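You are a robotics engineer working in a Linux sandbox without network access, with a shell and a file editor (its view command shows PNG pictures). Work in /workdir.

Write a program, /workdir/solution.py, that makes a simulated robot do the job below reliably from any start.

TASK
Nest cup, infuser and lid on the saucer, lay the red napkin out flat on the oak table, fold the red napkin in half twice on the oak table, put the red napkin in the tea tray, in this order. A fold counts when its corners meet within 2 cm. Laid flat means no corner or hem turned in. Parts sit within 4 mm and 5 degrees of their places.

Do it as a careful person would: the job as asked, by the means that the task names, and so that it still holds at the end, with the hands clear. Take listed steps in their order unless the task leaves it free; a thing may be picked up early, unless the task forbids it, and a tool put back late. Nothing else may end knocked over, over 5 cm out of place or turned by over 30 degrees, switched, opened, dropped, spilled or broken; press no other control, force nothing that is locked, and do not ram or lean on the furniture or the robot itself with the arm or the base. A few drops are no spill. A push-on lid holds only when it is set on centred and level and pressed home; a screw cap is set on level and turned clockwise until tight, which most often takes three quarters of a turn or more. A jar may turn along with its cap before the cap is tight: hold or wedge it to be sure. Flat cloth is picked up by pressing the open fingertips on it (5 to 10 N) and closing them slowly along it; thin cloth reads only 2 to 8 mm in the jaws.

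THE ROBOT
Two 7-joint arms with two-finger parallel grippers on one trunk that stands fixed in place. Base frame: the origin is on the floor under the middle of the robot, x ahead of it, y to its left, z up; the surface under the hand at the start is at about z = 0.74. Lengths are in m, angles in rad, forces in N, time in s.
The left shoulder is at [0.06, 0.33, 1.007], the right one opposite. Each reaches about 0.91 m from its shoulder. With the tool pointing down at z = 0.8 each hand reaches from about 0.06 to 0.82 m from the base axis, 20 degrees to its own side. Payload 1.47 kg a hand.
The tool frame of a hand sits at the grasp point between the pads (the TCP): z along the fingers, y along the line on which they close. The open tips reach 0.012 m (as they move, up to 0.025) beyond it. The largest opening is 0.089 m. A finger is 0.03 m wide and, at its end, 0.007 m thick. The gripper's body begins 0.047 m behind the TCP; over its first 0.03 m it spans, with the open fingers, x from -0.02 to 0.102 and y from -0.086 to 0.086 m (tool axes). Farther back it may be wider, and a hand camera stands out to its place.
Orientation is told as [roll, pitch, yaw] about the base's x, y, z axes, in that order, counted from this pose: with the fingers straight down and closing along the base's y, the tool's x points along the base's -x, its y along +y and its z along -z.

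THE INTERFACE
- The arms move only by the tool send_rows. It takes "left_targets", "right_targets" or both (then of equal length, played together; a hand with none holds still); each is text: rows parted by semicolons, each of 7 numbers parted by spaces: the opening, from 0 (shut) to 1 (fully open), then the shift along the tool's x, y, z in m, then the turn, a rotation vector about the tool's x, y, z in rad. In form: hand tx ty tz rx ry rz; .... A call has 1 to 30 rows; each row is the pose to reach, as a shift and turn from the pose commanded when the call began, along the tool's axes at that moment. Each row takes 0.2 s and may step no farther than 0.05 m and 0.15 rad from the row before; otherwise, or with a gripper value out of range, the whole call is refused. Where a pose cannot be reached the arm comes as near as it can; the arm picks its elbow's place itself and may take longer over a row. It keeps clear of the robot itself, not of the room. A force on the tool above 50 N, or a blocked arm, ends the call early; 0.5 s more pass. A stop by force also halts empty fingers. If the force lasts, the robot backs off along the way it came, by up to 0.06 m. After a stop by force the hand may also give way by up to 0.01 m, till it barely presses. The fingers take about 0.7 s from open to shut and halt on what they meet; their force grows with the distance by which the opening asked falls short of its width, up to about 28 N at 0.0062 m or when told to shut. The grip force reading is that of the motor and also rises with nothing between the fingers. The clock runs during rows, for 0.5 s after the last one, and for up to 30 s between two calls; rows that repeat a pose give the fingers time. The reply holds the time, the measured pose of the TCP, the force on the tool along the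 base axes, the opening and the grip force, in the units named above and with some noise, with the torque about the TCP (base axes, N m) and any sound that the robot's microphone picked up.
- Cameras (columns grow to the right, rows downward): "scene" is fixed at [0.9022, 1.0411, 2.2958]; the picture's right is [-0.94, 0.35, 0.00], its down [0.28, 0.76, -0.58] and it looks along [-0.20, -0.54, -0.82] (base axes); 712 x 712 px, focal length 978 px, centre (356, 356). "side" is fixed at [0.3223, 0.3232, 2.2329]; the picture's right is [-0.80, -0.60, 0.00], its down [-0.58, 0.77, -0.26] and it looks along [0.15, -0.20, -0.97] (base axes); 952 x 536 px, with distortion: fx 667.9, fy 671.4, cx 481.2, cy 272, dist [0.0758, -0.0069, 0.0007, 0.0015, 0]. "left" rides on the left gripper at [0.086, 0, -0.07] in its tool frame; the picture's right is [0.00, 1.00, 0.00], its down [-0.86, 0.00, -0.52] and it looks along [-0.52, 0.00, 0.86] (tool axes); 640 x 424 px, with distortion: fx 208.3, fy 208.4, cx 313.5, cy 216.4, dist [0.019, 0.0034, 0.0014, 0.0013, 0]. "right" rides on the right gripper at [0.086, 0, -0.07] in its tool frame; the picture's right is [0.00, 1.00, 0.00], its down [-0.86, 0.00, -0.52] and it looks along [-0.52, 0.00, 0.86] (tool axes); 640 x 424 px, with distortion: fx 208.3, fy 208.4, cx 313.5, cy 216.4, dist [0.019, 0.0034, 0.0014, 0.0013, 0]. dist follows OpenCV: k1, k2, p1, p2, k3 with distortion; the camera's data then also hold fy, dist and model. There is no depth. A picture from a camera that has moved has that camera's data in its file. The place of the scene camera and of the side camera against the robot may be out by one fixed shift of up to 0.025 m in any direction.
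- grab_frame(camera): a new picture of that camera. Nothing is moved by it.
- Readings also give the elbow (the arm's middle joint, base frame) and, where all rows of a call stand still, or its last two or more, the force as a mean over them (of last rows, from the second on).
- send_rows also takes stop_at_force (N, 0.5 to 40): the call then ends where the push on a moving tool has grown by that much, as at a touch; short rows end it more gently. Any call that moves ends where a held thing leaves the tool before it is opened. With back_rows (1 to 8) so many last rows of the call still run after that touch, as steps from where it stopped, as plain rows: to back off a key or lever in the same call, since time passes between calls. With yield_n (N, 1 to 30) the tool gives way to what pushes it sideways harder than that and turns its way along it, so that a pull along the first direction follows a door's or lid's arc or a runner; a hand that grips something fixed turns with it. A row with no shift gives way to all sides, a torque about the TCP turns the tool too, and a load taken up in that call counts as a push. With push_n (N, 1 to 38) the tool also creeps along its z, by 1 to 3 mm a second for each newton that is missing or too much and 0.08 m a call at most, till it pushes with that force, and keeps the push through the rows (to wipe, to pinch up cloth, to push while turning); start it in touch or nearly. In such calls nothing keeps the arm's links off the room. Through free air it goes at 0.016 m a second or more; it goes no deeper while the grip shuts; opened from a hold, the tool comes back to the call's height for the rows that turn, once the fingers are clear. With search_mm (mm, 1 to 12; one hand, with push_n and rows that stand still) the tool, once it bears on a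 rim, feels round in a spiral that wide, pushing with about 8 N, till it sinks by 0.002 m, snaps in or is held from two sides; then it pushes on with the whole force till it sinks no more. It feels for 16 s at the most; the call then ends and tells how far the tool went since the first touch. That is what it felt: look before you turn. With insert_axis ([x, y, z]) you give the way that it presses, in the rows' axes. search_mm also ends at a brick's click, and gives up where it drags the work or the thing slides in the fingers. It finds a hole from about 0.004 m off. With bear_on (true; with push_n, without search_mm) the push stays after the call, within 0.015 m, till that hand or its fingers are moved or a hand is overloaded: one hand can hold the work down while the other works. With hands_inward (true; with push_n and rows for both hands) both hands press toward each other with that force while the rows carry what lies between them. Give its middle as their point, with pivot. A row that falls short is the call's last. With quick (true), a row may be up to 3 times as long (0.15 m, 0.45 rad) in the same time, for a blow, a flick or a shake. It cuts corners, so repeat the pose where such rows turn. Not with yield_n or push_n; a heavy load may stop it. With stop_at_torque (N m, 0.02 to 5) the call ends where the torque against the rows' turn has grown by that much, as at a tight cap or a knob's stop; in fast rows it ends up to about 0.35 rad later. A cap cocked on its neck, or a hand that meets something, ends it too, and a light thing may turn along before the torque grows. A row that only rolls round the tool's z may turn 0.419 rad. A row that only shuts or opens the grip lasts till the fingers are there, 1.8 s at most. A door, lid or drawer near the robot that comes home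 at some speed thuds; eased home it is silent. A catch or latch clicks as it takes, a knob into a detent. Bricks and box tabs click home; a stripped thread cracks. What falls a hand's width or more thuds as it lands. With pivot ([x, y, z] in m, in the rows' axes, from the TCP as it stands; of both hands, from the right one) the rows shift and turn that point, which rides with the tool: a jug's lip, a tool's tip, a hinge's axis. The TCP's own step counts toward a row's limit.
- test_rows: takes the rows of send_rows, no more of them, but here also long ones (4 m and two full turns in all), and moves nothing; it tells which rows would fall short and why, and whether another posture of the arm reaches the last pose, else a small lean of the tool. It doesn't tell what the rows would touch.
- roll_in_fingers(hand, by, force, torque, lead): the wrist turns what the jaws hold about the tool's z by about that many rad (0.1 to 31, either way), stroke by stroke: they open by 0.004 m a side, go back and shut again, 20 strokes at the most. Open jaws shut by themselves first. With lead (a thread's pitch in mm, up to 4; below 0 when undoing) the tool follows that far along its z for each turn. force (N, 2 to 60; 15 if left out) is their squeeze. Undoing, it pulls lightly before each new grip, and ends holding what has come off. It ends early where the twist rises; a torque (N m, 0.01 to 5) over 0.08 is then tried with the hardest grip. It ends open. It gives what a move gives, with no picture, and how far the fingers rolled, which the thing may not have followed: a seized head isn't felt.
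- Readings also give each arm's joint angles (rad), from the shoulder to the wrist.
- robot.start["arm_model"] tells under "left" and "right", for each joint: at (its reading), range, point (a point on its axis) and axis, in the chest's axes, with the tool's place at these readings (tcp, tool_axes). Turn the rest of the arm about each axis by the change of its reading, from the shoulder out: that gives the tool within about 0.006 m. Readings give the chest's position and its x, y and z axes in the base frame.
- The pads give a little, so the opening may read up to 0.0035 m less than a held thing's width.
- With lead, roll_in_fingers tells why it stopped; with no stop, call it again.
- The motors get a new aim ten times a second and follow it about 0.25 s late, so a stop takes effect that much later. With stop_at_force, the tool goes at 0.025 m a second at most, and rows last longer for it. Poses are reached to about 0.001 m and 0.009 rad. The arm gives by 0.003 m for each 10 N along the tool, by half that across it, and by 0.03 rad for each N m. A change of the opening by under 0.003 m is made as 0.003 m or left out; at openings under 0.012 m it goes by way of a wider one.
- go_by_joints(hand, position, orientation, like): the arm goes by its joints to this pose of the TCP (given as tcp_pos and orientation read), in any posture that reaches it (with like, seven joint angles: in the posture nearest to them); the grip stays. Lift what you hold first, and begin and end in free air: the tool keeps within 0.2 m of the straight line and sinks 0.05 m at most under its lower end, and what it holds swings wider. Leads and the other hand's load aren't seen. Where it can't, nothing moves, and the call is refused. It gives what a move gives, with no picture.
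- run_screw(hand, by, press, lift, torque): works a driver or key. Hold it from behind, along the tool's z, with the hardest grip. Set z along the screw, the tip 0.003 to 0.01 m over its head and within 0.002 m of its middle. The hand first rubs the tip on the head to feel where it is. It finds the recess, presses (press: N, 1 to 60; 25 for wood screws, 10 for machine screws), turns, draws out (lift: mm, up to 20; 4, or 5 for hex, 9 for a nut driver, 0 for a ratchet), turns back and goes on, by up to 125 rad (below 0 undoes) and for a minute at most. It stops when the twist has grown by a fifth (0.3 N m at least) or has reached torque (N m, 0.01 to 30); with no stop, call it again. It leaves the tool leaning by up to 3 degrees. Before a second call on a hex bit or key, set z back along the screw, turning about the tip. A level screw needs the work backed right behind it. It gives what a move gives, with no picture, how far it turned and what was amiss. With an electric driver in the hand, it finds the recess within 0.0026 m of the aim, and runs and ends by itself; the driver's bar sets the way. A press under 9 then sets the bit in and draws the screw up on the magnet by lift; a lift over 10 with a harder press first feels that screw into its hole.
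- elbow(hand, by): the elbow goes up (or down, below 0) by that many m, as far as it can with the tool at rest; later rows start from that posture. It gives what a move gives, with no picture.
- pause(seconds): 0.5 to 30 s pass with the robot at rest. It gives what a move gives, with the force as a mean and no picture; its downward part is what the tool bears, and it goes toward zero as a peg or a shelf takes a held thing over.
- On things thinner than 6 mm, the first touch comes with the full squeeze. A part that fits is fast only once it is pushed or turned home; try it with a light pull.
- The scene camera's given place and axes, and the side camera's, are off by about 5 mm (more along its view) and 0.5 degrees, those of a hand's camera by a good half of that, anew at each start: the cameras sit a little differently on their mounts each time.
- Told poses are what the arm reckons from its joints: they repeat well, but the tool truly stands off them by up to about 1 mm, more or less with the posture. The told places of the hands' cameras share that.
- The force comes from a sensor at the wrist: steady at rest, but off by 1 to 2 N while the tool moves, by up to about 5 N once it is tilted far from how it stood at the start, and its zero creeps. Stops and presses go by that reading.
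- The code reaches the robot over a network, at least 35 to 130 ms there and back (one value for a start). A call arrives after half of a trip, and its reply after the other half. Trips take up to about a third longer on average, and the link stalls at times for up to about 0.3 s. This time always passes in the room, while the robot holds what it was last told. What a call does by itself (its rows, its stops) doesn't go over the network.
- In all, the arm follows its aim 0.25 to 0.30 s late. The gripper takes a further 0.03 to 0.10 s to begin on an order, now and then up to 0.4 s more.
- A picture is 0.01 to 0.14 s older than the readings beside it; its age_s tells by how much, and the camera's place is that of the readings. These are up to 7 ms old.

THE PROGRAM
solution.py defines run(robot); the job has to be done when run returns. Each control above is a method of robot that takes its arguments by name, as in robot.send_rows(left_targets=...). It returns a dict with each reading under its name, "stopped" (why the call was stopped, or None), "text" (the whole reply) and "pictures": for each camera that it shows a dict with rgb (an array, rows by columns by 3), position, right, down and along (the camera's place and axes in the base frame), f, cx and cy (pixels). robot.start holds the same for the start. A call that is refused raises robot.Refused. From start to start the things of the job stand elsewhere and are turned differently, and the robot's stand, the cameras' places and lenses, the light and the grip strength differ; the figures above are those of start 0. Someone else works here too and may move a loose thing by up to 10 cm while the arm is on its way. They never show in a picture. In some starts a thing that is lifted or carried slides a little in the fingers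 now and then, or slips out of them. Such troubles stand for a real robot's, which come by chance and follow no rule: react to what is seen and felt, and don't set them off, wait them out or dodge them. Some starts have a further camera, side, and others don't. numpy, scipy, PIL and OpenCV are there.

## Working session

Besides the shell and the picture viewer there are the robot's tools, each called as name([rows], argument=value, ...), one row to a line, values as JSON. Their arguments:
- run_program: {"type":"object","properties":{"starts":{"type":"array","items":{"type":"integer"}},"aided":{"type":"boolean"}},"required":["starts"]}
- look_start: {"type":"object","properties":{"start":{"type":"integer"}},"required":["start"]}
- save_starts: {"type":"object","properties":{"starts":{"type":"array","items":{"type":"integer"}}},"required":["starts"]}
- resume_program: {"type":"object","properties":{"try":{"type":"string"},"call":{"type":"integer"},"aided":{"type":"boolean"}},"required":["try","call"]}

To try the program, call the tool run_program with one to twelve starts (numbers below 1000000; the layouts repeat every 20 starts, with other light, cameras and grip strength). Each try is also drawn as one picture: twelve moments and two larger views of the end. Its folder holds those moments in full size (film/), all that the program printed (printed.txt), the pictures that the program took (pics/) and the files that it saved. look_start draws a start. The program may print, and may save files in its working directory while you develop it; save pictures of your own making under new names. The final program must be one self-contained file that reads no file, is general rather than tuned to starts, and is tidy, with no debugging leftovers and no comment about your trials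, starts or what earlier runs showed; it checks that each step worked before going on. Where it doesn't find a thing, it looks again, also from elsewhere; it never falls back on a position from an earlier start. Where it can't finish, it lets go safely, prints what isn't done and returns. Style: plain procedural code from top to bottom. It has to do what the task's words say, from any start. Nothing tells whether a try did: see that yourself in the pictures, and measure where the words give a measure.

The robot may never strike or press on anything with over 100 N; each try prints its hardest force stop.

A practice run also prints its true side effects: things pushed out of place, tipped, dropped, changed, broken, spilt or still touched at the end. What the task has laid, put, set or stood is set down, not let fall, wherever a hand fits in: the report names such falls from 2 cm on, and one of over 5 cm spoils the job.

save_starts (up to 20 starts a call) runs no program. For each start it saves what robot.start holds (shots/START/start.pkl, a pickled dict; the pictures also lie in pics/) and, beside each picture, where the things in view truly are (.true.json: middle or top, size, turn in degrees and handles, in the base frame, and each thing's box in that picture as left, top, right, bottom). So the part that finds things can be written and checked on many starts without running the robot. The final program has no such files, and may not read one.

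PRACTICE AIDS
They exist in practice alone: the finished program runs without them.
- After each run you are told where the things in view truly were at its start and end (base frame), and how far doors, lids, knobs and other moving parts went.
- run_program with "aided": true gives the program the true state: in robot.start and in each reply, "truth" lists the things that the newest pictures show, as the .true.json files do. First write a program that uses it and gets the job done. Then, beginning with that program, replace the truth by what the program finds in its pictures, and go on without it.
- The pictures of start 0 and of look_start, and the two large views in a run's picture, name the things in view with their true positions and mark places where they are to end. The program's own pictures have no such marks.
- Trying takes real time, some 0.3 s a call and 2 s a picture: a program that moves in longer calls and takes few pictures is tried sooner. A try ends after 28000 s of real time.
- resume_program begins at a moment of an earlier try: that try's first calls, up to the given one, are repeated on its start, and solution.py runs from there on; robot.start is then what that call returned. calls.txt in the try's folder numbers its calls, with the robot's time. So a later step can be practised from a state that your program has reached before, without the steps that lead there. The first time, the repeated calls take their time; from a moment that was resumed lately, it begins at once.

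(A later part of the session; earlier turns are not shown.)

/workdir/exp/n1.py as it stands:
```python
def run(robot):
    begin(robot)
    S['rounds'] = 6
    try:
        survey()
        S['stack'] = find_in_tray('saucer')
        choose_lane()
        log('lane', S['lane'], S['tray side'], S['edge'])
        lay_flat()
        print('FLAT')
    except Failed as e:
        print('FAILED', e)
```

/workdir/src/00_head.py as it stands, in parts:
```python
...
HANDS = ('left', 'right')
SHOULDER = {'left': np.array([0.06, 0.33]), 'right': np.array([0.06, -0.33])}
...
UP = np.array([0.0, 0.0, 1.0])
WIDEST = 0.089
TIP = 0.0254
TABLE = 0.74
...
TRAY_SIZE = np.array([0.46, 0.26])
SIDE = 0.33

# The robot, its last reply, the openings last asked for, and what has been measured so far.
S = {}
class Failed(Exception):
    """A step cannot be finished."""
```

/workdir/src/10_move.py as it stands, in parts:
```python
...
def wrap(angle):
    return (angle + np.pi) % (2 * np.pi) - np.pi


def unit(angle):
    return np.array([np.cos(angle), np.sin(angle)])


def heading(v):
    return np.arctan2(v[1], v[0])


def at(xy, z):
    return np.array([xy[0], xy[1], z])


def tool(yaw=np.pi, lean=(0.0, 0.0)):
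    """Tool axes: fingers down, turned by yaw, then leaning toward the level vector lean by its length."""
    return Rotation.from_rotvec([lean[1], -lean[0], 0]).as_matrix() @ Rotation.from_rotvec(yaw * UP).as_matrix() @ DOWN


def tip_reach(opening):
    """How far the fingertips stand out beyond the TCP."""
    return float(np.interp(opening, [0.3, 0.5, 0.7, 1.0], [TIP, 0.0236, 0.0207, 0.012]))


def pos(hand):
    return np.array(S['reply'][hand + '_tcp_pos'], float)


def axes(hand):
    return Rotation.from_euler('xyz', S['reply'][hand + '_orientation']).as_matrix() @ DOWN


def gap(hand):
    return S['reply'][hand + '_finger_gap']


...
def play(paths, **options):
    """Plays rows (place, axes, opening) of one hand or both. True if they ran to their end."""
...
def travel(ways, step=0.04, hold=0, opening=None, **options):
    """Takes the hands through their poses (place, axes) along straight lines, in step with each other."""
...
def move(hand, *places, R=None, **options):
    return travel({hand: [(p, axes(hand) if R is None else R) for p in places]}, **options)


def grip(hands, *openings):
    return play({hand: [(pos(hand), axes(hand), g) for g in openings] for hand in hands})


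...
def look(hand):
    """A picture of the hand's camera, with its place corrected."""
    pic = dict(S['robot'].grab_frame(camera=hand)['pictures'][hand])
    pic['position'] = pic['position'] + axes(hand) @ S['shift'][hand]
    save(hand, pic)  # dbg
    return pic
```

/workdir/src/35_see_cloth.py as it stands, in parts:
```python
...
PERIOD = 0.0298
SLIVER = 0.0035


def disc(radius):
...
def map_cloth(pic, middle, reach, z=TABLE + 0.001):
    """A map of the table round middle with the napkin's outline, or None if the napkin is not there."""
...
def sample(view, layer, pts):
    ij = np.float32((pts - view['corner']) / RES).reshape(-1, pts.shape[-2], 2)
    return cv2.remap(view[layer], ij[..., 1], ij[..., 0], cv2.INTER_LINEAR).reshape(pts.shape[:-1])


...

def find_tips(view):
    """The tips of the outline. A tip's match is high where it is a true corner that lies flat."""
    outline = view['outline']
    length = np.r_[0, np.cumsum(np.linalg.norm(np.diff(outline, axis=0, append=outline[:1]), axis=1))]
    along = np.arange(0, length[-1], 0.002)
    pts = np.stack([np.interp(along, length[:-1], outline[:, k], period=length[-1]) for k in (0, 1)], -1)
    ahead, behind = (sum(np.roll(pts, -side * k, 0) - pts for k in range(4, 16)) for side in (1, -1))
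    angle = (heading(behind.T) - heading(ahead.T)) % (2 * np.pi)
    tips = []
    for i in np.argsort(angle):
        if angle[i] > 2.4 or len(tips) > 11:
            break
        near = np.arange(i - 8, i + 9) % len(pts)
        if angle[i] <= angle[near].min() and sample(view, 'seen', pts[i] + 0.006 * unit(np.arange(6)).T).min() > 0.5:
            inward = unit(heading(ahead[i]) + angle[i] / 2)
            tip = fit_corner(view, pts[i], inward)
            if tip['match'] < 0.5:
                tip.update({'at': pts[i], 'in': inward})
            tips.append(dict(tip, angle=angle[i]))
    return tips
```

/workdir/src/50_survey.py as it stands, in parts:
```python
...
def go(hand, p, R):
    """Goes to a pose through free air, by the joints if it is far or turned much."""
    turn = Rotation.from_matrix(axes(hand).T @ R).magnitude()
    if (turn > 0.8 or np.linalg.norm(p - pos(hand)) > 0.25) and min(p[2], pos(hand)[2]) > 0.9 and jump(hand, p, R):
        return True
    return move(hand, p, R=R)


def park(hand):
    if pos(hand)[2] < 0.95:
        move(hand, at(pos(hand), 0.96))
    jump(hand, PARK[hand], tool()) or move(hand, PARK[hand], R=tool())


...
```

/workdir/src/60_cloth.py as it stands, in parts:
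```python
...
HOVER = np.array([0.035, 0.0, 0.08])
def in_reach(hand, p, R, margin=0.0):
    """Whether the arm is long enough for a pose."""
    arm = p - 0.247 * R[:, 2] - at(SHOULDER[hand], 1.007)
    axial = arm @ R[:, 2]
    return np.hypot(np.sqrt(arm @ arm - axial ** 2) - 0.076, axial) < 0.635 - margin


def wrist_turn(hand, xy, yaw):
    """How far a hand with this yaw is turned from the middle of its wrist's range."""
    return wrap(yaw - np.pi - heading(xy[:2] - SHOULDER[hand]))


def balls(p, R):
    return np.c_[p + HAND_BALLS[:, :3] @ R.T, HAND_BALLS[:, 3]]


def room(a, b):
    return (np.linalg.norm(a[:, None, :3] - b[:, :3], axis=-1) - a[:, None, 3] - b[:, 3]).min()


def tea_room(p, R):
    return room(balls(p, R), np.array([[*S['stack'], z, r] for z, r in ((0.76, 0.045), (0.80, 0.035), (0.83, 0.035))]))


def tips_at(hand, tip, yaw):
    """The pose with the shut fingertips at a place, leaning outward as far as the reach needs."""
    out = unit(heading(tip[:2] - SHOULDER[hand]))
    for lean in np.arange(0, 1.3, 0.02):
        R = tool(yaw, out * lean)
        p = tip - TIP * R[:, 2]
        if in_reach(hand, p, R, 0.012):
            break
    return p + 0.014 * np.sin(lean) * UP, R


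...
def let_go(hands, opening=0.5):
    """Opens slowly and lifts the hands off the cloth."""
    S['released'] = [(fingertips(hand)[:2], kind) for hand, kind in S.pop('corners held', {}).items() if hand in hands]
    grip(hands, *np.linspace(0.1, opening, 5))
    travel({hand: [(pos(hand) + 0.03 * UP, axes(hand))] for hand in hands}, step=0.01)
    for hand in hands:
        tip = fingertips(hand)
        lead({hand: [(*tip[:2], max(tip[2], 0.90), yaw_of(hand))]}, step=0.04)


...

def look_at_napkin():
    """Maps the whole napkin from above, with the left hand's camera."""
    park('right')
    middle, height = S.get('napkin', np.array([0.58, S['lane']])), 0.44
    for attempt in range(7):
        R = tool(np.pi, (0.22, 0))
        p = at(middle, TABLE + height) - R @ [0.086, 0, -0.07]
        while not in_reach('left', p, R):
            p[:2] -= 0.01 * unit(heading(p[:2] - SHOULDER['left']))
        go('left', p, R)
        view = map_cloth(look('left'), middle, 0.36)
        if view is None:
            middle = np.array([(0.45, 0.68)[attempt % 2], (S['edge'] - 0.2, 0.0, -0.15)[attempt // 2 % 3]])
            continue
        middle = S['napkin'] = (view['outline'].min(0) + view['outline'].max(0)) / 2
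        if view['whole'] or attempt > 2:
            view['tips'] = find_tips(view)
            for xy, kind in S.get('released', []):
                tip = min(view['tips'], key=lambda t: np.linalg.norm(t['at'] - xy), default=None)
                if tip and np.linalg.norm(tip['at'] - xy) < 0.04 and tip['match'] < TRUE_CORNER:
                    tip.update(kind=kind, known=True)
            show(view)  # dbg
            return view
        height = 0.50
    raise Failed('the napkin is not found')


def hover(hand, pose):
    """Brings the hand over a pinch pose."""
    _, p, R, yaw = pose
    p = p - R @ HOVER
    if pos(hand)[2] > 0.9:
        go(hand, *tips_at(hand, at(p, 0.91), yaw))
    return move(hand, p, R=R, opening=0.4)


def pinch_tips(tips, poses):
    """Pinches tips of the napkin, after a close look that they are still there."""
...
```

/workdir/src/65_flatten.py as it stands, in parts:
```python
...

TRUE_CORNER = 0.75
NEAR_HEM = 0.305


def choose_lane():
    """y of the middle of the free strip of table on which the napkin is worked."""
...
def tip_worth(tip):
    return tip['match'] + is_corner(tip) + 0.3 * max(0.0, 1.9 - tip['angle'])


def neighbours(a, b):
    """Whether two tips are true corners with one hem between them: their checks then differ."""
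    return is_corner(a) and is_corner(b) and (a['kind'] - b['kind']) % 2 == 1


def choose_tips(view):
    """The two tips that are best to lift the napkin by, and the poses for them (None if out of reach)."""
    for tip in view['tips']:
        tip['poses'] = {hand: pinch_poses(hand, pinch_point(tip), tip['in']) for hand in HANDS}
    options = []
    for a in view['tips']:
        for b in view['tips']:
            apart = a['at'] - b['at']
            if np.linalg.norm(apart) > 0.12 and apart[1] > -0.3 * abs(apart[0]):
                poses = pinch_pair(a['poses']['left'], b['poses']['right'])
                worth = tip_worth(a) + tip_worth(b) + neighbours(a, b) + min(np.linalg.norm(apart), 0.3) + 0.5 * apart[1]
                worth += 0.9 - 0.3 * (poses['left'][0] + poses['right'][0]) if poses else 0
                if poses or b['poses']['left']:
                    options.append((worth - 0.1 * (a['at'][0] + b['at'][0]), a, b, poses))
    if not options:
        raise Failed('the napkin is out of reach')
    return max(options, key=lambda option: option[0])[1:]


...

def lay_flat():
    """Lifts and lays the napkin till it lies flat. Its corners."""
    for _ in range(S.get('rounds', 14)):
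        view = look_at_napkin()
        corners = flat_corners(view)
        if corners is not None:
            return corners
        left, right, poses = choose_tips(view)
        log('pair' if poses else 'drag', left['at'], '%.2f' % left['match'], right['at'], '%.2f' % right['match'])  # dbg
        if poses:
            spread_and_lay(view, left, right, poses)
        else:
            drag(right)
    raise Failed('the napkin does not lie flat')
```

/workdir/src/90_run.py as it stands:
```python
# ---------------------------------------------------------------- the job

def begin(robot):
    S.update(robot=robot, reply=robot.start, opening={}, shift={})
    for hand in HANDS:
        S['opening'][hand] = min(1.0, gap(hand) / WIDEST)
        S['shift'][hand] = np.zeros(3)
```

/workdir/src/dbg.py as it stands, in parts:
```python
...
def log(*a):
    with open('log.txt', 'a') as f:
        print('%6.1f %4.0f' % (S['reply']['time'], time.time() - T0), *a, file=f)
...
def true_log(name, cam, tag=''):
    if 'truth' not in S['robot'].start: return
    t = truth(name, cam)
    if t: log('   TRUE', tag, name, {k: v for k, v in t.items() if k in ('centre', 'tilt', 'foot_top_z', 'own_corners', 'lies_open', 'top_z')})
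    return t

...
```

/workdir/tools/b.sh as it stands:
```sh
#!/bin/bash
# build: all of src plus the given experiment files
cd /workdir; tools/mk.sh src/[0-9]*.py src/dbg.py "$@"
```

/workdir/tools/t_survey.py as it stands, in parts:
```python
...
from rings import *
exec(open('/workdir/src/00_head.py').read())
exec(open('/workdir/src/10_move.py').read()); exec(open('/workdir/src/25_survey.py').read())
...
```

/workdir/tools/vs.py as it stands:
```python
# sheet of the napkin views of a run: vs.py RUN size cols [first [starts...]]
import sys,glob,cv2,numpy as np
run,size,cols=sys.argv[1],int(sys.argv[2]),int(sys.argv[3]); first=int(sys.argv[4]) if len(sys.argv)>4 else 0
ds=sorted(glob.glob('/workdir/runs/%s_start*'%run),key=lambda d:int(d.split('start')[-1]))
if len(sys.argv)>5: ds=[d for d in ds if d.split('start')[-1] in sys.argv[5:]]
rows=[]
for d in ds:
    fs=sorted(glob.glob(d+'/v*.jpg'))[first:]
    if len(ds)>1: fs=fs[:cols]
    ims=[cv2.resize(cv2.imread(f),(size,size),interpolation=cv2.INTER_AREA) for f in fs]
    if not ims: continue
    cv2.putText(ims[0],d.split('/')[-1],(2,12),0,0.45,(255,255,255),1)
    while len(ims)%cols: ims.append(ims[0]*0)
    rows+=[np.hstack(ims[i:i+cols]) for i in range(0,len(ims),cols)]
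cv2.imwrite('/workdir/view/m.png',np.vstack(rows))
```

```bash
cd /workdir && python3 - <<'EOF'
s=open('src/00_head.py').read()
s=s.replace("SIDE = 0.33\n","SIDE = 0.333\n")
open('src/00_head.py','w').write(s)
s=open('src/35_see_cloth.py').read()
s=s.replace("""            if tip['match'] < 0.5:
                tip.update({'at': pts[i], 'in': inward})
            tips.append(dict(tip, angle=angle[i]))
""","""            if tip['match'] < TRUE_CORNER:
                tip.update({'at': pts[i], 'in': inward})
            if all(np.linalg.norm(tip['at'] - other['at']) > 0.012 for other in tips):
                tips.append(dict(tip, angle=angle[i], weave=weave(view, pts[i] + 0.03 * inward)))
""")
s=s.replace("SLIVER = 0.0035\n","SLIVER = 0.0035\nTRUE_CORNER = 0.8\n")
s=s.replace("def find_tips(view):",'''def weave(view, xy):
    """The direction of the checks round a place, up to quarter turns."""
    steps = np.arange(-0.021, 0.022, 0.002)
    pts = xy + np.stack(np.meshgrid(steps, steps, indexing='ij'), -1)
    gx, gy = np.gradient(sample(view, 'red', pts))
    slope = (gx + 1j * gy) * cv2.erode(sample(view, 'mask', pts), np.ones((5, 5)))
    return np.angle((slope ** 4 / (np.abs(slope) ** 2 + 1e-6)).sum()) / 4


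def find_tips(view):''')
open('src/35_see_cloth.py','w').write(s)

s=open('src/60_cloth.py').read()
i=s.index('def tips_at'); j=s.index('def look_at_napkin')
s=s[:i]+'''def tips_at(hand, tip, yaw, tilt=0.0):
    """The pose with the low edge of the shut fingertips at a place, leaning outward if the reach needs it."""
    out = unit(heading(tip[:2] - SHOULDER[hand]))
    for lean in np.arange(0, 1.3, 0.02):
        R = tool(yaw, unit(yaw) * tilt + out * lean)
        p = tip - R @ [0.014 * np.sign(tilt), 0, TIP]
        if in_reach(hand, p, R):
            break
    return p + 0.01 * np.sin(lean) * UP, R


def fingertips(hand):
    return pos(hand) + axes(hand) @ [0.014 * np.sign(S['tilt'][hand]), 0, TIP]


def yaw_of(hand):
    R = axes(hand)
    return heading([R[1, 1] - R[0, 0], -R[0, 1] - R[1, 0]])


def lead(ways, step=0.025, **options):
    """Takes the shut fingertips through places (x, y, z, yaw). True if the hands got there with what they hold."""
    poses = {}
    for hand, way in ways.items():
        way = np.array([[*fingertips(hand), yaw_of(hand)], *way])
        way[:, 3] = [wrist_turn(hand, w, w[3]) for w in way]
        fine = np.concatenate([np.linspace(a, b, 3)[1:] for a, b in zip(way, way[1:])])
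        poses[hand] = [tips_at(hand, w[:3], w[3] + np.pi + heading(w[:2] - SHOULDER[hand]), S['tilt'][hand]) for w in fine]
    return travel(poses, step=step, **options)


def stands(hand, xy, yaw, tilt):
    """Whether a hand can put its fingertips on the table there. Its pose, or None."""
    R = tool(yaw, unit(yaw) * tilt)
    p = at(xy, TABLE) - R @ [0.014 * np.sign(tilt), 0, TIP]
    if abs(wrist_turn(hand, xy, yaw)) < 2.5 and in_reach(hand, p + 0.02 * UP, R, 0.004):
        if tea_room(p, R) > 0.01 and tea_room(p - R @ HOVER, R) > 0:
            return p, R


def pinches(hand, xy, ridge, cost=0.0, goal=None, turn=0.0):
    """The ways in which a hand can pinch up a ridge at xy, and, if given, set it down turned at goal."""
    ways = []
    for yaw in heading(ridge) + np.array([0, np.pi]):
        for tilt in (0, -0.2, -0.35, 0.2, -0.5, 0.35, -0.65):
            pose = stands(hand, xy, yaw, tilt)
            if pose:
                twist = abs(wrist_turn(hand, xy, yaw))
                misfit = goal is not None and not (stands(hand, goal, yaw + turn, tilt) and abs(wrist_turn(hand, xy, yaw) + turn) < 3.1)
                ways.append({'cost': cost + 0.5 * abs(tilt) + 0.08 * twist + 0.6 * misfit, 'pose': pose, 'xy': xy, 'yaw': yaw, 'tilt': tilt})
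                if not misfit:
                    break
    return ways


def pinch_pair(left, right):
    """The best two of the hands' pinches that keep clear of each other, or None."""
    pairs = sorted(((a, b) for a in left for b in right), key=lambda pair: pair[0]['cost'] + pair[1]['cost'])
    for a, b in pairs:
        if all(room(balls(pa - Ra @ back, Ra), balls(pb - Rb @ back, Rb)) > 0.02
               for (pa, Ra), (pb, Rb) in [(a['pose'], b['pose'])] for back in (HOVER, 0 * HOVER)):
            return {'left': a, 'right': b}


def holds(hand):
    return gap(hand) > 0.001


def hover(hand, grasp):
    """Brings the hand over a pinch, with the place in its camera's view."""
    p, R = grasp['pose']
    p = p - R @ HOVER
    if pos(hand)[2] > 0.9:
        go(hand, *tips_at(hand, at(p, 0.91), grasp['yaw'], grasp['tilt']))
    S['tilt'][hand] = grasp['tilt']
    return move(hand, p, R=R, opening=0.4)


def pinch(poses, opening=0.4, push=7):
    """Presses the open fingertips on the cloth and shuts them slowly. True if every hand holds cloth."""
    rise = (tip_reach(opening) - TIP + 0.003) * UP
    travel({hand: [(p + rise + 0.03 * UP, R), (p + rise, R)] for hand, (p, R) in poses.items()}, step=0.02, opening=opening)
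    play({hand: [(pos(hand), axes(hand), opening)] * 5 for hand in poses}, push_n=push)
    openings = list(np.linspace(opening, 0.1, round((opening - 0.1) / 0.06) + 1)) + [0, 0]
    play({hand: [(pos(hand), axes(hand), g) for g in openings] for hand in poses}, push_n=push)
    travel({hand: [(pos(hand) + 0.012 * UP, axes(hand))] for hand in poses}, step=0.006)
    log('   pinched', {hand: gap(hand) for hand in poses})  # dbg
    return all(holds(hand) for hand in poses)


def lift_off(hands):
    """Takes the open hands up from the cloth."""
    lead({hand: [(*fingertips(hand)[:2], z, yaw_of(hand)) for z in (fingertips(hand)[2] + 0.02, max(fingertips(hand)[2] + 0.03, 0.9))]
          for hand in hands}, step=0.04)


def let_go(hands, opening=0.5):
    """Opens slowly and lifts the hands off the cloth."""
    for hand in hands:
        if hand in S['corners held']:
            S['released'].append((fingertips(hand)[:2], S['corners held'].pop(hand)))
    grip(hands, *np.linspace(0.1, opening, 5))
    lift_off(hands)


def put_down():
    """Lays whatever the hands hold on the table, drawn out, and lets go."""
    for hand in HANDS:
        if S['opening'][hand] < 0.05 and not holds(hand):
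            S['corners held'].pop(hand, None)
            let_go([hand])
            park(hand)
    hands = [hand for hand in HANDS if S['opening'][hand] < 0.05]
    if len(hands) == 1 and fingertips(hands[0])[2] > 0.85:
        lay_in_line(hands[0])
    elif hands:
        lead({hand: [(*fingertips(hand)[:2], TABLE + 0.008, yaw_of(hand))] for hand in hands})
    if hands:
        let_go(hands)


def lay_in_line(hand):
    """Lets the napkin hang from one hand and lays it out at full length, toward the robot's right."""
    far, near = np.array([0.70, S['lane'] + 0.07]), np.array([0.35, S['lane'] - 0.1])
    yaw = np.pi + heading(near - SHOULDER[hand]) + np.clip(wrist_turn(hand, fingertips(hand), yaw_of(hand)), -1.5, 1.5)
    lead({hand: [(*fingertips(hand)[:2], 1.0, yaw_of(hand)), (*far, 1.17, yaw)]}, step=0.04, hold=2)
    lead({hand: [(*near, TABLE + 0.02, yaw), (*near, TABLE + 0.008, yaw)]}, step=0.03)
    S['napkin'] = (far + near) / 2


'''+s[j:]
i=s.index('def hover',s.index('def look_at_napkin'))
s=s[:i]+'''def pinch_tips(tips, grasps):
    """Pinches tips of the napkin, after a close look that they are still there."""
    aims = {}
    for hand, tip in tips.items():
        if not hover(hand, grasps[hand]):
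            return False
        view = map_cloth(look(hand), tip['at'], 0.12)
        near = [t for t in find_tips(view) if np.linalg.norm(t['at'] - tip['at']) < 0.025] if view else []
        seen = max(near, key=lambda t: t['match'] - 10 * np.linalg.norm(t['at'] - tip['at']), default=tip)
        log('   close look', hand, len(near), (seen['at'] - tip['at']) * 1000, '%.2f %.2f' % (tip['match'], seen['match']))  # dbg
        if not near and (view is None or tip['match'] > TRUE_CORNER or sample(view, 'mask', grasps[hand]['xy'][None])[0] < 0.5):
            return False
        p, R = grasps[hand]['pose']
        aims[hand] = (p + at(seen['at'] - tip['at'], 0), R)
    S['corners held'] = {hand: tip['kind'] for hand, tip in tips.items() if is_corner(tip)}
    S['released'] = []
    return pinch(aims)


def is_corner(tip):
    return tip['match'] > TRUE_CORNER or 'known' in tip

'''
s=s.replace("S.get('released', [])","S['released']")
open('src/60_cloth.py','w').write(s)

s=open('src/90_run.py').read()
s=s.replace("opening={}, shift={})","opening={}, shift={}, tilt={}, released=[])\n    S['corners held'] = {}").replace("        S['shift'][hand] = np.zeros(3)\n","        S['shift'][hand] = np.zeros(3)\n        S['tilt'][hand] = 0.0\n")
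open('src/90_run.py','w').write(s)

s=open('src/65_flatten.py').read()
s=s.replace("TRUE_CORNER = 0.75\nNEAR_HEM = 0.305\n","NEAR_HEM = 0.30\nINSET, FLAP = 0.014, 0.03\nOUTWARD = {'left': 1, 'right': -1}\n")
i=s.index('def choose_tips'); j=s.index('def lay_flat')
s=s[:i]+'''def tip_pinches(hand, tip, toward, goal=None, then=None):
    """The ways to pinch a tip. The cloth rises best along its weave; the ridge should point toward the other hand."""
    if tip['match'] > TRUE_CORNER:
        u, v = sorted((unit(heading(tip['in']) + s * np.pi / 4) for s in (-1, 1)), key=lambda hem: -(hem @ toward))
        options = [(INSET * u + FLAP * v, u, 0.0, INSET), (FLAP * u + INSET * v, v, 0.6, FLAP + 0.018)]
        options += [(0.021 * tip['in'], tip['in'], 0.4, 0.028)] * (tip['kind'] % 2 == 0)
    else:
        u = unit(heading(tip['in']) + np.clip(wrap(heading(toward) - heading(tip['in'])), -0.8, 0.8))
        options = [(0.028 * tip['in'], unit(tip['weave'] + k * np.pi / 2), 0.2, 0.035) for k in (0, 1)]
        options += [(0.026 * tip['in'], tip['in'], 0.0 if tip['angle'] < 1.1 else 0.5, 0.03)]
    turn = 0.0 if then is None else wrap(heading(then) - heading(u))
    return [dict(way, turn=turn, inset=inset, along_hem=k == 0 and tip['match'] > TRUE_CORNER)
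            for k, (offset, ridge, cost, inset) in enumerate(options) for way in pinches(hand, tip['at'] + offset, ridge, cost, goal, turn)]


def stroke_of(view, left, right):
    """The way along x in which the hands lead the napkin with its face up, and the x at which they end."""
    across = left['at'] - right['at']
    if (view['middle'] - right['at']) @ [across[1], -across[0]] > 0:
        return -1, NEAR_HEM + 0.045
    return 1, NEAR_HEM + SIDE - 0.02


def choose_tips(view):
    """The two tips that are best to lift the napkin by, and the pinches for them (None if out of reach)."""
    options = []
    tips = sorted(view['tips'], key=tip_worth)[-6:]
    for a in tips:
        for b in tips:
            apart = a['at'] - b['at']
            if np.linalg.norm(apart) > 0.12 and apart[1] > -0.3 * abs(apart[0]):
                end = stroke_of(view, a, b)[1]
                grasps = pinch_pair(*(tip_pinches(hand, tip, -side * apart, np.array([end, S['lane'] + side * 0.15]), [0, -side])
                                      for hand, tip, side in (('left', a, 1), ('right', b, -1))))
                worth = tip_worth(a) + tip_worth(b) + neighbours(a, b) + min(np.linalg.norm(apart), 0.3) + 0.5 * apart[1]
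                if grasps and is_corner(a) and is_corner(b):
                    worth += 2.0
                if grasps:
                    worth += 0.6 - 0.5 * (grasps['left']['cost'] + grasps['right']['cost'])
                if grasps or b['at'][0] > 0.5:
                    options.append((worth, a, b, grasps))
    if not options:
        return None, tips[-1], None
    return max(options, key=lambda option: option[0])[1:]


def drag(tip):
    """The left hand draws the napkin by a tip to where the right hand reaches it."""
    goal = np.array([0.38, S['lane'] - 0.11])
    grasp = min(tip_pinches('left', tip, tip['in']), key=lambda way: way['cost'] - 0.6 * (way['inset'] < 0.03), default=None)
    if grasp is None:
        raise Failed('the napkin is out of reach')
    if pinch_tips({'left': tip}, {'left': grasp}):
        start = fingertips('left')[:2]
        if np.linalg.norm(start - goal) > 0.2:
            turn = wrap(heading(start - goal) - heading(tip['in']))
            yaw = np.pi + heading(goal - SHOULDER['left']) + np.clip(wrist_turn('left', goal, grasp['yaw']) + turn, -2.4, 2.4)
            lead({'left': [(*start, TABLE + 0.05, grasp['yaw']), (*(0.85 * goal + 0.15 * start), TABLE + 0.04, yaw), (*goal, TABLE + 0.008, yaw)]})
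            S['napkin'] = goal + [0.14, 0.11]
        else:
            lay_in_line('left')
    put_down()


def smooth_hem(way):
    """With a hem's ridge in both hands on the table: opens them under a light push, so that they draw it out flat."""
    shift = np.array([way, 0.0, 0.0])
    rows = [(0.0, 0.0)] * 3 + [(g * WIDEST / 2, g) for g in np.linspace(0.1, 0.42, 6)] + [(s, 0.42) for s in (0.025, 0.032, 0.04)]
    play({hand: [(pos(hand) + s * shift, axes(hand), g) for s, g in rows] for hand in HANDS}, push_n=3)
    S['corners held'] = {}
    lift_off(HANDS)


def spread_and_lay(view, left, right, grasps):
    """Lifts the napkin by two tips, draws them apart and lays it down in one long stroke."""
    if not pinch_tips({'left': left, 'right': right}, grasps):
        return put_down()
    way, end = stroke_of(view, left, right)
    yaws = {}
    for hand, grasp in grasps.items():
        spot = np.array([0.5, S['lane'] + OUTWARD[hand] * 0.15])
        yaws[hand] = np.pi + heading(spot - SHOULDER[hand]) + np.clip(wrist_turn(hand, spot, grasp['yaw']) + grasp['turn'], -2.5, 2.5)
    places = lambda half, *steps: {hand: [(x, S['lane'] + OUTWARD[hand] * half, z, yaws[hand]) for x, z in steps] for hand in HANDS}
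    along_hem = neighbours(left, right) and all(grasp['along_hem'] for grasp in grasps.values())
    widest = (SIDE - grasps['left']['inset'] - grasps['right']['inset']) / 2 - 0.002 if neighbours(left, right) else 0.165
    half = min(np.linalg.norm(fingertips('left') - fingertips('right')) / 2, widest)
    half = max(half, widest - 0.025) if neighbours(left, right) else half
    log('   lay', 'way', way, 'half %.3f %.3f' % (half, widest), along_hem, [(round(wrap(g['yaw']), 1), g['tilt'], round(g['turn'], 1), g['inset']) for g in grasps.values()])  # dbg
    start = end - way * 0.35
    if not (lead({hand: [(*fingertips(hand)[:2], 0.9, grasps[hand]['yaw'])] for hand in HANDS}, step=0.04)
            and lead(places(half, (0.48, 1.09)), step=0.04)):
        return put_down()
    if half < widest - 0.002:
        if not lead(places(widest, (0.48, 1.09)), step=0.002, stop_at_force=2):
            widest = (fingertips('left')[1] - fingertips('right')[1]) / 2 - 0.005
        log('   taut %.3f' % (2 * widest), gap('left'), gap('right'))  # dbg
    if all(holds(hand) for hand in HANDS) and lead(places(widest, (0.48, 1.09), (start, 1.085)), step=0.03, hold=3):
        true_log('napkin', 'scene', 'hang')  # dbg
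        stroke = [(start + way * s, z) for s, z in ((0.04, 1.025), (0.28, 0.795), (0.355, 0.772), (0.35, 0.744 if along_hem else 0.747))]
        if lead(places(widest, *stroke)):
            true_log('napkin', 'scene', 'laid')  # dbg
            smooth_hem(way) if along_hem else let_go(HANDS)
    S['napkin'] = np.array([0.48, S['lane']])
    put_down()


'''+s[j:]
s=s.replace("""        left, right, poses = choose_tips(view)
        log('pair' if poses else 'drag', left['at'], '%.2f' % left['match'], right['at'], '%.2f' % right['match'])  # dbg
        if poses:
            spread_and_lay(view, left, right, poses)
""","""        left, right, grasps = choose_tips(view)
        log('pair' if grasps else 'drag', *[(t['at'], round(t['match'], 2), int(t['kind'])) for t in (left, right) if t])  # dbg
        if grasps:
            spread_and_lay(view, left, right, grasps)
""")
open('src/65_flatten.py','w').write(s)
EOF
sed -i "s/S\['rounds'\] = 6/S['rounds'] = 4/; s/        print('FAILED', e)/        print('FAILED', e); look_at_napkin()/" exp/n1.py
cat > tools/lg.sh <<'EOF'
#!/bin/bash
# lg.sh RUN [exclude-regex] : compact logs
cd /workdir; for d in $(ls -d runs/$1_start* | sort -t t -k3 -n); do echo "== ${d##*_}"; grep -vE "TRUE|shift|tray|find |${2:-zzzz}" $d/log.txt | sed -E 's/stopped in row [0-9]+ //; s/np.float64//g; s/array//g; s/ +/ /g; s/[()]//g' | cut -c1-${3:-130}; done
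EOF
chmod +x tools/lg.sh; tools/b.sh exp/n1.py
```

```text
built
```

run_program(starts=[0,2,4,7,10,16], aided=true)

```text
start 0: the program crashed; ended at 29 s after 20 calls; force stops 0; side effects: none; picture: runs/046_start0/film.png
truly, at the start (base frame, m): green cup middle [0.584, -0.339, 0.783], turned -108.0 degrees; steel infuser middle [0.48, -0.305, 0.777], turned -108.0 degrees; green lid middle [0.563, -0.227, 0.761], turned -108.0 degrees; red napkin middle [0.708, 0.429, 0.758], its own corners [[0.748, 0.464, 0.741], [0.803, 0.397, 0.744], [0.682, 0.284, 0.741], [0.596, 0.501, 0.741]], 32% lying open; oak table top [0.674, -0.085, 0.74], turned 90.0 degrees; tea tray top [0.538, -0.303, 0.746], turned 72.0 degrees; tea tray middle [0.538, -0.303, 0.751], turned 72.0 degrees; saucer middle [0.49, -0.453, 0.752], turned -108.0 degrees
truly, at the end (base frame, m): green cup middle [0.584, -0.339, 0.783], turned -108.0 degrees; steel infuser middle [0.48, -0.305, 0.777], turned -108.0 degrees; green lid middle [0.563, -0.227, 0.761], turned -108.0 degrees; red napkin middle [0.708, 0.429, 0.758], its own corners [[0.748, 0.464, 0.741], [0.803, 0.397, 0.744], [0.682, 0.284, 0.741], [0.596, 0.501, 0.741]], 32% lying open; oak table top [0.674, -0.085, 0.74], turned 90.0 degrees; tea tray top [0.538, -0.303, 0.746], turned 72.0 degrees; saucer middle [0.49, -0.453, 0.752], turned -108.0 degrees; tea tray middle [0.538, -0.303, 0.751], turned 72.0 degrees
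Traceback (most recent call last):
  File "solution.py", line 1044, in run
    lay_flat()
    ~~~~~~~~^^
  File "solution.py", line 973, in lay_flat
    left, right, grasps = choose_tips(view)
                          ~~~~~~~~~~~^^^^^^
  File "solution.py", line 892, in choose_tips
    grasps = pinch_pair(*(tip_pinches(hand, tip, -side * apart, np.array([end, S['lane'] + side * 0.15]), [0, -side])
  File "solution.py", line 892, in <genexpr>
    grasps = pinch_pair(*(tip_pinches(hand, tip, -side * apart, np.array([end, S['lane'] + side * 0.15]), [0, -side])
                          ~~~~~~~~~~~^^^^^^^^^^^^^^^^^^^^^^^^^^^^^^^^^^^^^^^^^^^^^^^^^^^^^^^^^^^^^^^^^^^^^^^^^^^^^^^^
  File "solution.py", line 865, in tip_pinches
    options += [(0.021 * tip['in'], tip['in'], 0.4, 0.028)] * (tip['kind'] % 2 == 0)
               ~~~~~~~~~~~~~~~~~~~~~~~~~~~~~~~~~~~~~~~~~~~~~^~~~~~~~~~~~~~~~~~~~~~~~
TypeError: can't multiply sequence by non-int of type 'numpy.bool'

start 2: the program crashed; ended at 28 s after 18 calls; force stops 0; side effects: none; picture: runs/046_start2/film.png
truly, at the start (base frame, m): green cup middle [0.485, -0.415, 0.783], turned -157.0 degrees; steel infuser middle [0.441, -0.314, 0.777], turned -157.0 degrees; green lid middle [0.555, -0.325, 0.761], turned -157.0 degrees; red napkin middle [0.663, 0.242, 0.758], its own corners [[0.692, 0.284, 0.741], [0.76, 0.246, 0.742], [0.719, 0.116, 0.741], [0.548, 0.272, 0.745]], 32% lying open; oak table top [0.624, -0.235, 0.74], turned 90.0 degrees; tea tray top [0.481, -0.357, 0.746], turned 23.0 degrees; tea tray middle [0.481, -0.357, 0.751], turned 23.0 degrees; saucer middle [0.336, -0.42, 0.752], turned -157.0 degrees
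truly, at the end (base frame, m): green cup middle [0.485, -0.415, 0.783], turned -157.0 degrees; steel infuser middle [0.441, -0.314, 0.777], turned -157.0 degrees; green lid middle [0.555, -0.325, 0.761], turned -157.0 degrees; red napkin middle [0.663, 0.242, 0.758], its own corners [[0.692, 0.284, 0.741], [0.76, 0.246, 0.742], [0.719, 0.116, 0.741], [0.548, 0.272, 0.745]], 32% lying open; oak table top [0.624, -0.235, 0.74], turned 90.0 degrees; tea tray top [0.481, -0.357, 0.746], turned 23.0 degrees; tea tray middle [0.481, -0.357, 0.751], turned 23.0 degrees; saucer middle [0.336, -0.42, 0.752], turned -157.0 degrees
Traceback (most recent call last):
  File "solution.py", line 1044, in run
    lay_flat()
    ~~~~~~~~^^
  File "solution.py", line 973, in lay_flat
    left, right, grasps = choose_tips(view)
                          ~~~~~~~~~~~^^^^^^
  File "solution.py", line 892, in choose_tips
    grasps = pinch_pair(*(tip_pinches(hand, tip, -side * apart, np.array([end, S['lane'] + side * 0.15]), [0, -side])
  File "solution.py", line 892, in <genexpr>
    grasps = pinch_pair(*(tip_pinches(hand, tip, -side * apart, np.array([end, S['lane'] + side * 0.15]), [0, -side])
                          ~~~~~~~~~~~^^^^^^^^^^^^^^^^^^^^^^^^^^^^^^^^^^^^^^^^^^^^^^^^^^^^^^^^^^^^^^^^^^^^^^^^^^^^^^^^
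  File "solution.py", line 865, in tip_pinches
    options += [(0.021 * tip['in'], tip['in'], 0.4, 0.028)] * (tip['kind'] % 2 == 0)
               ~~~~~~~~~~~~~~~~~~~~~~~~~~~~~~~~~~~~~~~~~~~~~^~~~~~~~~~~~~~~~~~~~~~~~
TypeError: can't multiply sequence by non-int of type 'numpy.bool'

start 4: the program crashed; ended at 29 s after 18 calls; force stops 0; side effects: none; picture: runs/046_start4/film.png
truly, at the start (base frame, m): green cup middle [0.538, -0.135, 0.783], turned 17.0 degrees; steel infuser middle [0.571, -0.24, 0.777], turned 17.0 degrees; green lid middle [0.459, -0.218, 0.761], turned 17.0 degrees; red napkin middle [0.672, 0.414, 0.755], its own corners [[0.716, 0.432, 0.742], [0.757, 0.375, 0.741], [0.666, 0.261, 0.741], [0.569, 0.518, 0.741]], 36% lying open; oak table top [0.674, -0.085, 0.74], turned 90.0 degrees; tea tray top [0.535, -0.194, 0.746], turned -163.0 degrees; tea tray middle [0.535, -0.194, 0.751], turned -163.0 degrees; saucer middle [0.686, -0.146, 0.752], turned 17.0 degrees
truly, at the end (base frame, m): green cup middle [0.538, -0.135, 0.783], turned 17.0 degrees; steel infuser middle [0.571, -0.24, 0.777], turned 17.0 degrees; green lid middle [0.459, -0.218, 0.761], turned 17.0 degrees; red napkin middle [0.672, 0.414, 0.755], its own corners [[0.716, 0.432, 0.742], [0.757, 0.375, 0.741], [0.666, 0.261, 0.741], [0.569, 0.518, 0.741]], 36% lying open; oak table top [0.674, -0.085, 0.74], turned 90.0 degrees; tea tray top [0.535, -0.194, 0.746], turned -163.0 degrees; tea tray middle [0.535, -0.194, 0.751], turned -163.0 degrees
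Traceback (most recent call last):
  File "solution.py", line 1044, in run
    lay_flat()
    ~~~~~~~~^^
  File "solution.py", line 973, in lay_flat
    left, right, grasps = choose_tips(view)
                          ~~~~~~~~~~~^^^^^^
  File "solution.py", line 892, in choose_tips
    grasps = pinch_pair(*(tip_pinches(hand, tip, -side * apart, np.array([end, S['lane'] + side * 0.15]), [0, -side])
  File "solution.py", line 892, in <genexpr>
    grasps = pinch_pair(*(tip_pinches(hand, tip, -side * apart, np.array([end, S['lane'] + side * 0.15]), [0, -side])
                          ~~~~~~~~~~~^^^^^^^^^^^^^^^^^^^^^^^^^^^^^^^^^^^^^^^^^^^^^^^^^^^^^^^^^^^^^^^^^^^^^^^^^^^^^^^^
  File "solution.py", line 865, in tip_pinches
    options += [(0.021 * tip['in'], tip['in'], 0.4, 0.028)] * (tip['kind'] % 2 == 0)
               ~~~~~~~~~~~~~~~~~~~~~~~~~~~~~~~~~~~~~~~~~~~~~^~~~~~~~~~~~~~~~~~~~~~~~
TypeError: can't multiply sequence by non-int of type 'numpy.bool'

start 7: the program crashed; ended at 26 s after 19 calls; force stops 0; side effects: none; picture: runs/046_start7/film.png
truly, at the start (base frame, m): green cup middle [0.436, -0.163, 0.783], turned 116.0 degrees; steel infuser middle [0.535, -0.115, 0.777], turned 116.0 degrees; green lid middle [0.529, -0.229, 0.761], turned 116.0 degrees; red napkin middle [0.588, 0.434, 0.76], its own corners [[0.614, 0.461, 0.741], [0.67, 0.45, 0.776], [0.641, 0.376, 0.747], [0.487, 0.445, 0.741]], 24% lying open; oak table top [0.624, -0.085, 0.74], turned 90.0 degrees; tea tray top [0.494, -0.157, 0.746], turned -64.0 degrees; saucer middle [0.425, -0.014, 0.752], turned 116.0 degrees
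truly, at the end (base frame, m): green cup middle [0.436, -0.163, 0.783], turned 116.0 degrees; steel infuser middle [0.535, -0.115, 0.777], turned 116.0 degrees; green lid middle [0.529, -0.229, 0.761], turned 116.0 degrees; red napkin middle [0.588, 0.434, 0.76], its own corners [[0.614, 0.461, 0.741], [0.67, 0.45, 0.776], [0.641, 0.376, 0.747], [0.487, 0.445, 0.741]], 24% lying open; oak table top [0.624, -0.085, 0.74], turned 90.0 degrees; tea tray top [0.494, -0.157, 0.746], turned -64.0 degrees; tea tray middle [0.494, -0.157, 0.751], turned -64.0 degrees
Traceback (most recent call last):
  File "solution.py", line 1044, in run
    lay_flat()
    ~~~~~~~~^^
  File "solution.py", line 973, in lay_flat
    left, right, grasps = choose_tips(view)
                          ~~~~~~~~~~~^^^^^^
  File "solution.py", line 892, in choose_tips
    grasps = pinch_pair(*(tip_pinches(hand, tip, -side * apart, np.array([end, S['lane'] + side * 0.15]), [0, -side])
  File "solution.py", line 892, in <genexpr>
    grasps = pinch_pair(*(tip_pinches(hand, tip, -side * apart, np.array([end, S['lane'] + side * 0.15]), [0, -side])
                          ~~~~~~~~~~~^^^^^^^^^^^^^^^^^^^^^^^^^^^^^^^^^^^^^^^^^^^^^^^^^^^^^^^^^^^^^^^^^^^^^^^^^^^^^^^^
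  File "solution.py", line 865, in tip_pinches
    options += [(0.021 * tip['in'], tip['in'], 0.4, 0.028)] * (tip['kind'] % 2 == 0)
               ~~~~~~~~~~~~~~~~~~~~~~~~~~~~~~~~~~~~~~~~~~~~~^~~~~~~~~~~~~~~~~~~~~~~~
TypeError: can't multiply sequence by non-int of type 'numpy.bool'

start 10: the program crashed; ended at 28 s after 18 calls; force stops 0; side effects: none; picture: runs/046_start10/film.png
truly, at the start (base frame, m): green cup middle [0.55, -0.225, 0.783], turned 9.0 degrees; steel infuser middle [0.567, -0.333, 0.777], turned 9.0 degrees; green lid middle [0.46, -0.295, 0.761], turned 9.0 degrees; red napkin middle [0.658, 0.286, 0.76], its own corners [[0.709, 0.285, 0.741], [0.733, 0.219, 0.741], [0.632, 0.209, 0.741], [0.619, 0.426, 0.741]], 28% lying open; oak table top [0.674, -0.185, 0.74], turned 90.0 degrees; tea tray top [0.539, -0.282, 0.746], turned -171.0 degrees; tea tray middle [0.539, -0.282, 0.751], turned -171.0 degrees; saucer middle [0.695, -0.257, 0.752], turned 9.0 degrees
truly, at the end (base frame, m): green cup middle [0.55, -0.225, 0.783], turned 9.0 degrees; steel infuser middle [0.567, -0.333, 0.777], turned 9.0 degrees; green lid middle [0.46, -0.295, 0.761], turned 9.0 degrees; red napkin middle [0.658, 0.286, 0.76], its own corners [[0.709, 0.285, 0.741], [0.733, 0.219, 0.741], [0.632, 0.209, 0.741], [0.619, 0.426, 0.741]], 28% lying open; oak table top [0.674, -0.185, 0.74], turned 90.0 degrees; tea tray top [0.539, -0.282, 0.746], turned -171.0 degrees; tea tray middle [0.539, -0.282, 0.751], turned -171.0 degrees; saucer middle [0.695, -0.257, 0.752], turned 9.0 degrees
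Traceback (most recent call last):
  File "solution.py", line 1044, in run
    lay_flat()
    ~~~~~~~~^^
  File "solution.py", line 973, in lay_flat
    left, right, grasps = choose_tips(view)
                          ~~~~~~~~~~~^^^^^^
  File "solution.py", line 892, in choose_tips
    grasps = pinch_pair(*(tip_pinches(hand, tip, -side * apart, np.array([end, S['lane'] + side * 0.15]), [0, -side])
  File "solution.py", line 892, in <genexpr>
    grasps = pinch_pair(*(tip_pinches(hand, tip, -side * apart, np.array([end, S['lane'] + side * 0.15]), [0, -side])
                          ~~~~~~~~~~~^^^^^^^^^^^^^^^^^^^^^^^^^^^^^^^^^^^^^^^^^^^^^^^^^^^^^^^^^^^^^^^^^^^^^^^^^^^^^^^^
  File "solution.py", line 865, in tip_pinches
    options += [(0.021 * tip['in'], tip['in'], 0.4, 0.028)] * (tip['kind'] % 2 == 0)
               ~~~~~~~~~~~~~~~~~~~~~~~~~~~~~~~~~~~~~~~~~~~~~^~~~~~~~~~~~~~~~~~~~~~~~
TypeError: can't multiply sequence by non-int of type 'numpy.bool'

start 16: the program crashed; ended at 28 s after 18 calls; force stops 0; side effects: none; picture: runs/046_start16/film.png
truly, at the start (base frame, m): green cup middle [0.439, -0.069, 0.783], turned 75.0 degrees; steel infuser middle [0.545, -0.098, 0.777], turned 75.0 degrees; green lid middle [0.466, -0.18, 0.761], turned 75.0 degrees; red napkin middle [0.625, 0.385, 0.756], its own corners [[0.659, 0.438, 0.74], [0.722, 0.393, 0.747], [0.698, 0.253, 0.741], [0.494, 0.433, 0.741]], 34% lying open; oak table top [0.624, -0.085, 0.74], turned 90.0 degrees; tea tray top [0.487, -0.103, 0.746], turned -105.0 degrees; tea tray middle [0.487, -0.103, 0.751], turned -105.0 degrees; saucer middle [0.529, 0.049, 0.752], turned 75.0 degrees
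truly, at the end (base frame, m): green cup middle [0.439, -0.069, 0.783], turned 75.0 degrees; steel infuser middle [0.545, -0.098, 0.777], turned 75.0 degrees; green lid middle [0.466, -0.18, 0.761], turned 75.0 degrees; red napkin middle [0.625, 0.385, 0.756], its own corners [[0.659, 0.438, 0.74], [0.722, 0.393, 0.747], [0.698, 0.253, 0.741], [0.494, 0.433, 0.741]], 34% lying open; oak table top [0.624, -0.085, 0.74], turned 90.0 degrees; tea tray top [0.487, -0.103, 0.746], turned -105.0 degrees; tea tray middle [0.487, -0.103, 0.751], turned -105.0 degrees
Traceback (most recent call last):
  File "solution.py", line 1044, in run
    lay_flat()
    ~~~~~~~~^^
  File "solution.py", line 973, in lay_flat
    left, right, grasps = choose_tips(view)
                          ~~~~~~~~~~~^^^^^^
  File "solution.py", line 892, in choose_tips
    grasps = pinch_pair(*(tip_pinches(hand, tip, -side * apart, np.array([end, S['lane'] + side * 0.15]), [0, -side])
  File "solution.py", line 892, in <genexpr>
    grasps = pinch_pair(*(tip_pinches(hand, tip, -side * apart, np.array([end, S['lane'] + side * 0.15]), [0, -side])
                          ~~~~~~~~~~~^^^^^^^^^^^^^^^^^^^^^^^^^^^^^^^^^^^^^^^^^^^^^^^^^^^^^^^^^^^^^^^^^^^^^^^^^^^^^^^^
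  File "solution.py", line 865, in tip_pinches
    options += [(0.021 * tip['in'], tip['in'], 0.4, 0.028)] * (tip['kind'] % 2 == 0)
               ~~~~~~~~~~~~~~~~~~~~~~~~~~~~~~~~~~~~~~~~~~~~~^~~~~~~~~~~~~~~~~~~~~~~~
TypeError: can't multiply sequence by non-int of type 'numpy.bool'
```

```bash
cd /workdir; R=$(ls runs | tail -1 | cut -c1-3); tools/lg.sh $R "close look|lane"; python3 tools/vs.py $R 250 5
```

```text
== start0
== start2
== start4
== start7
== start10
== start16
```

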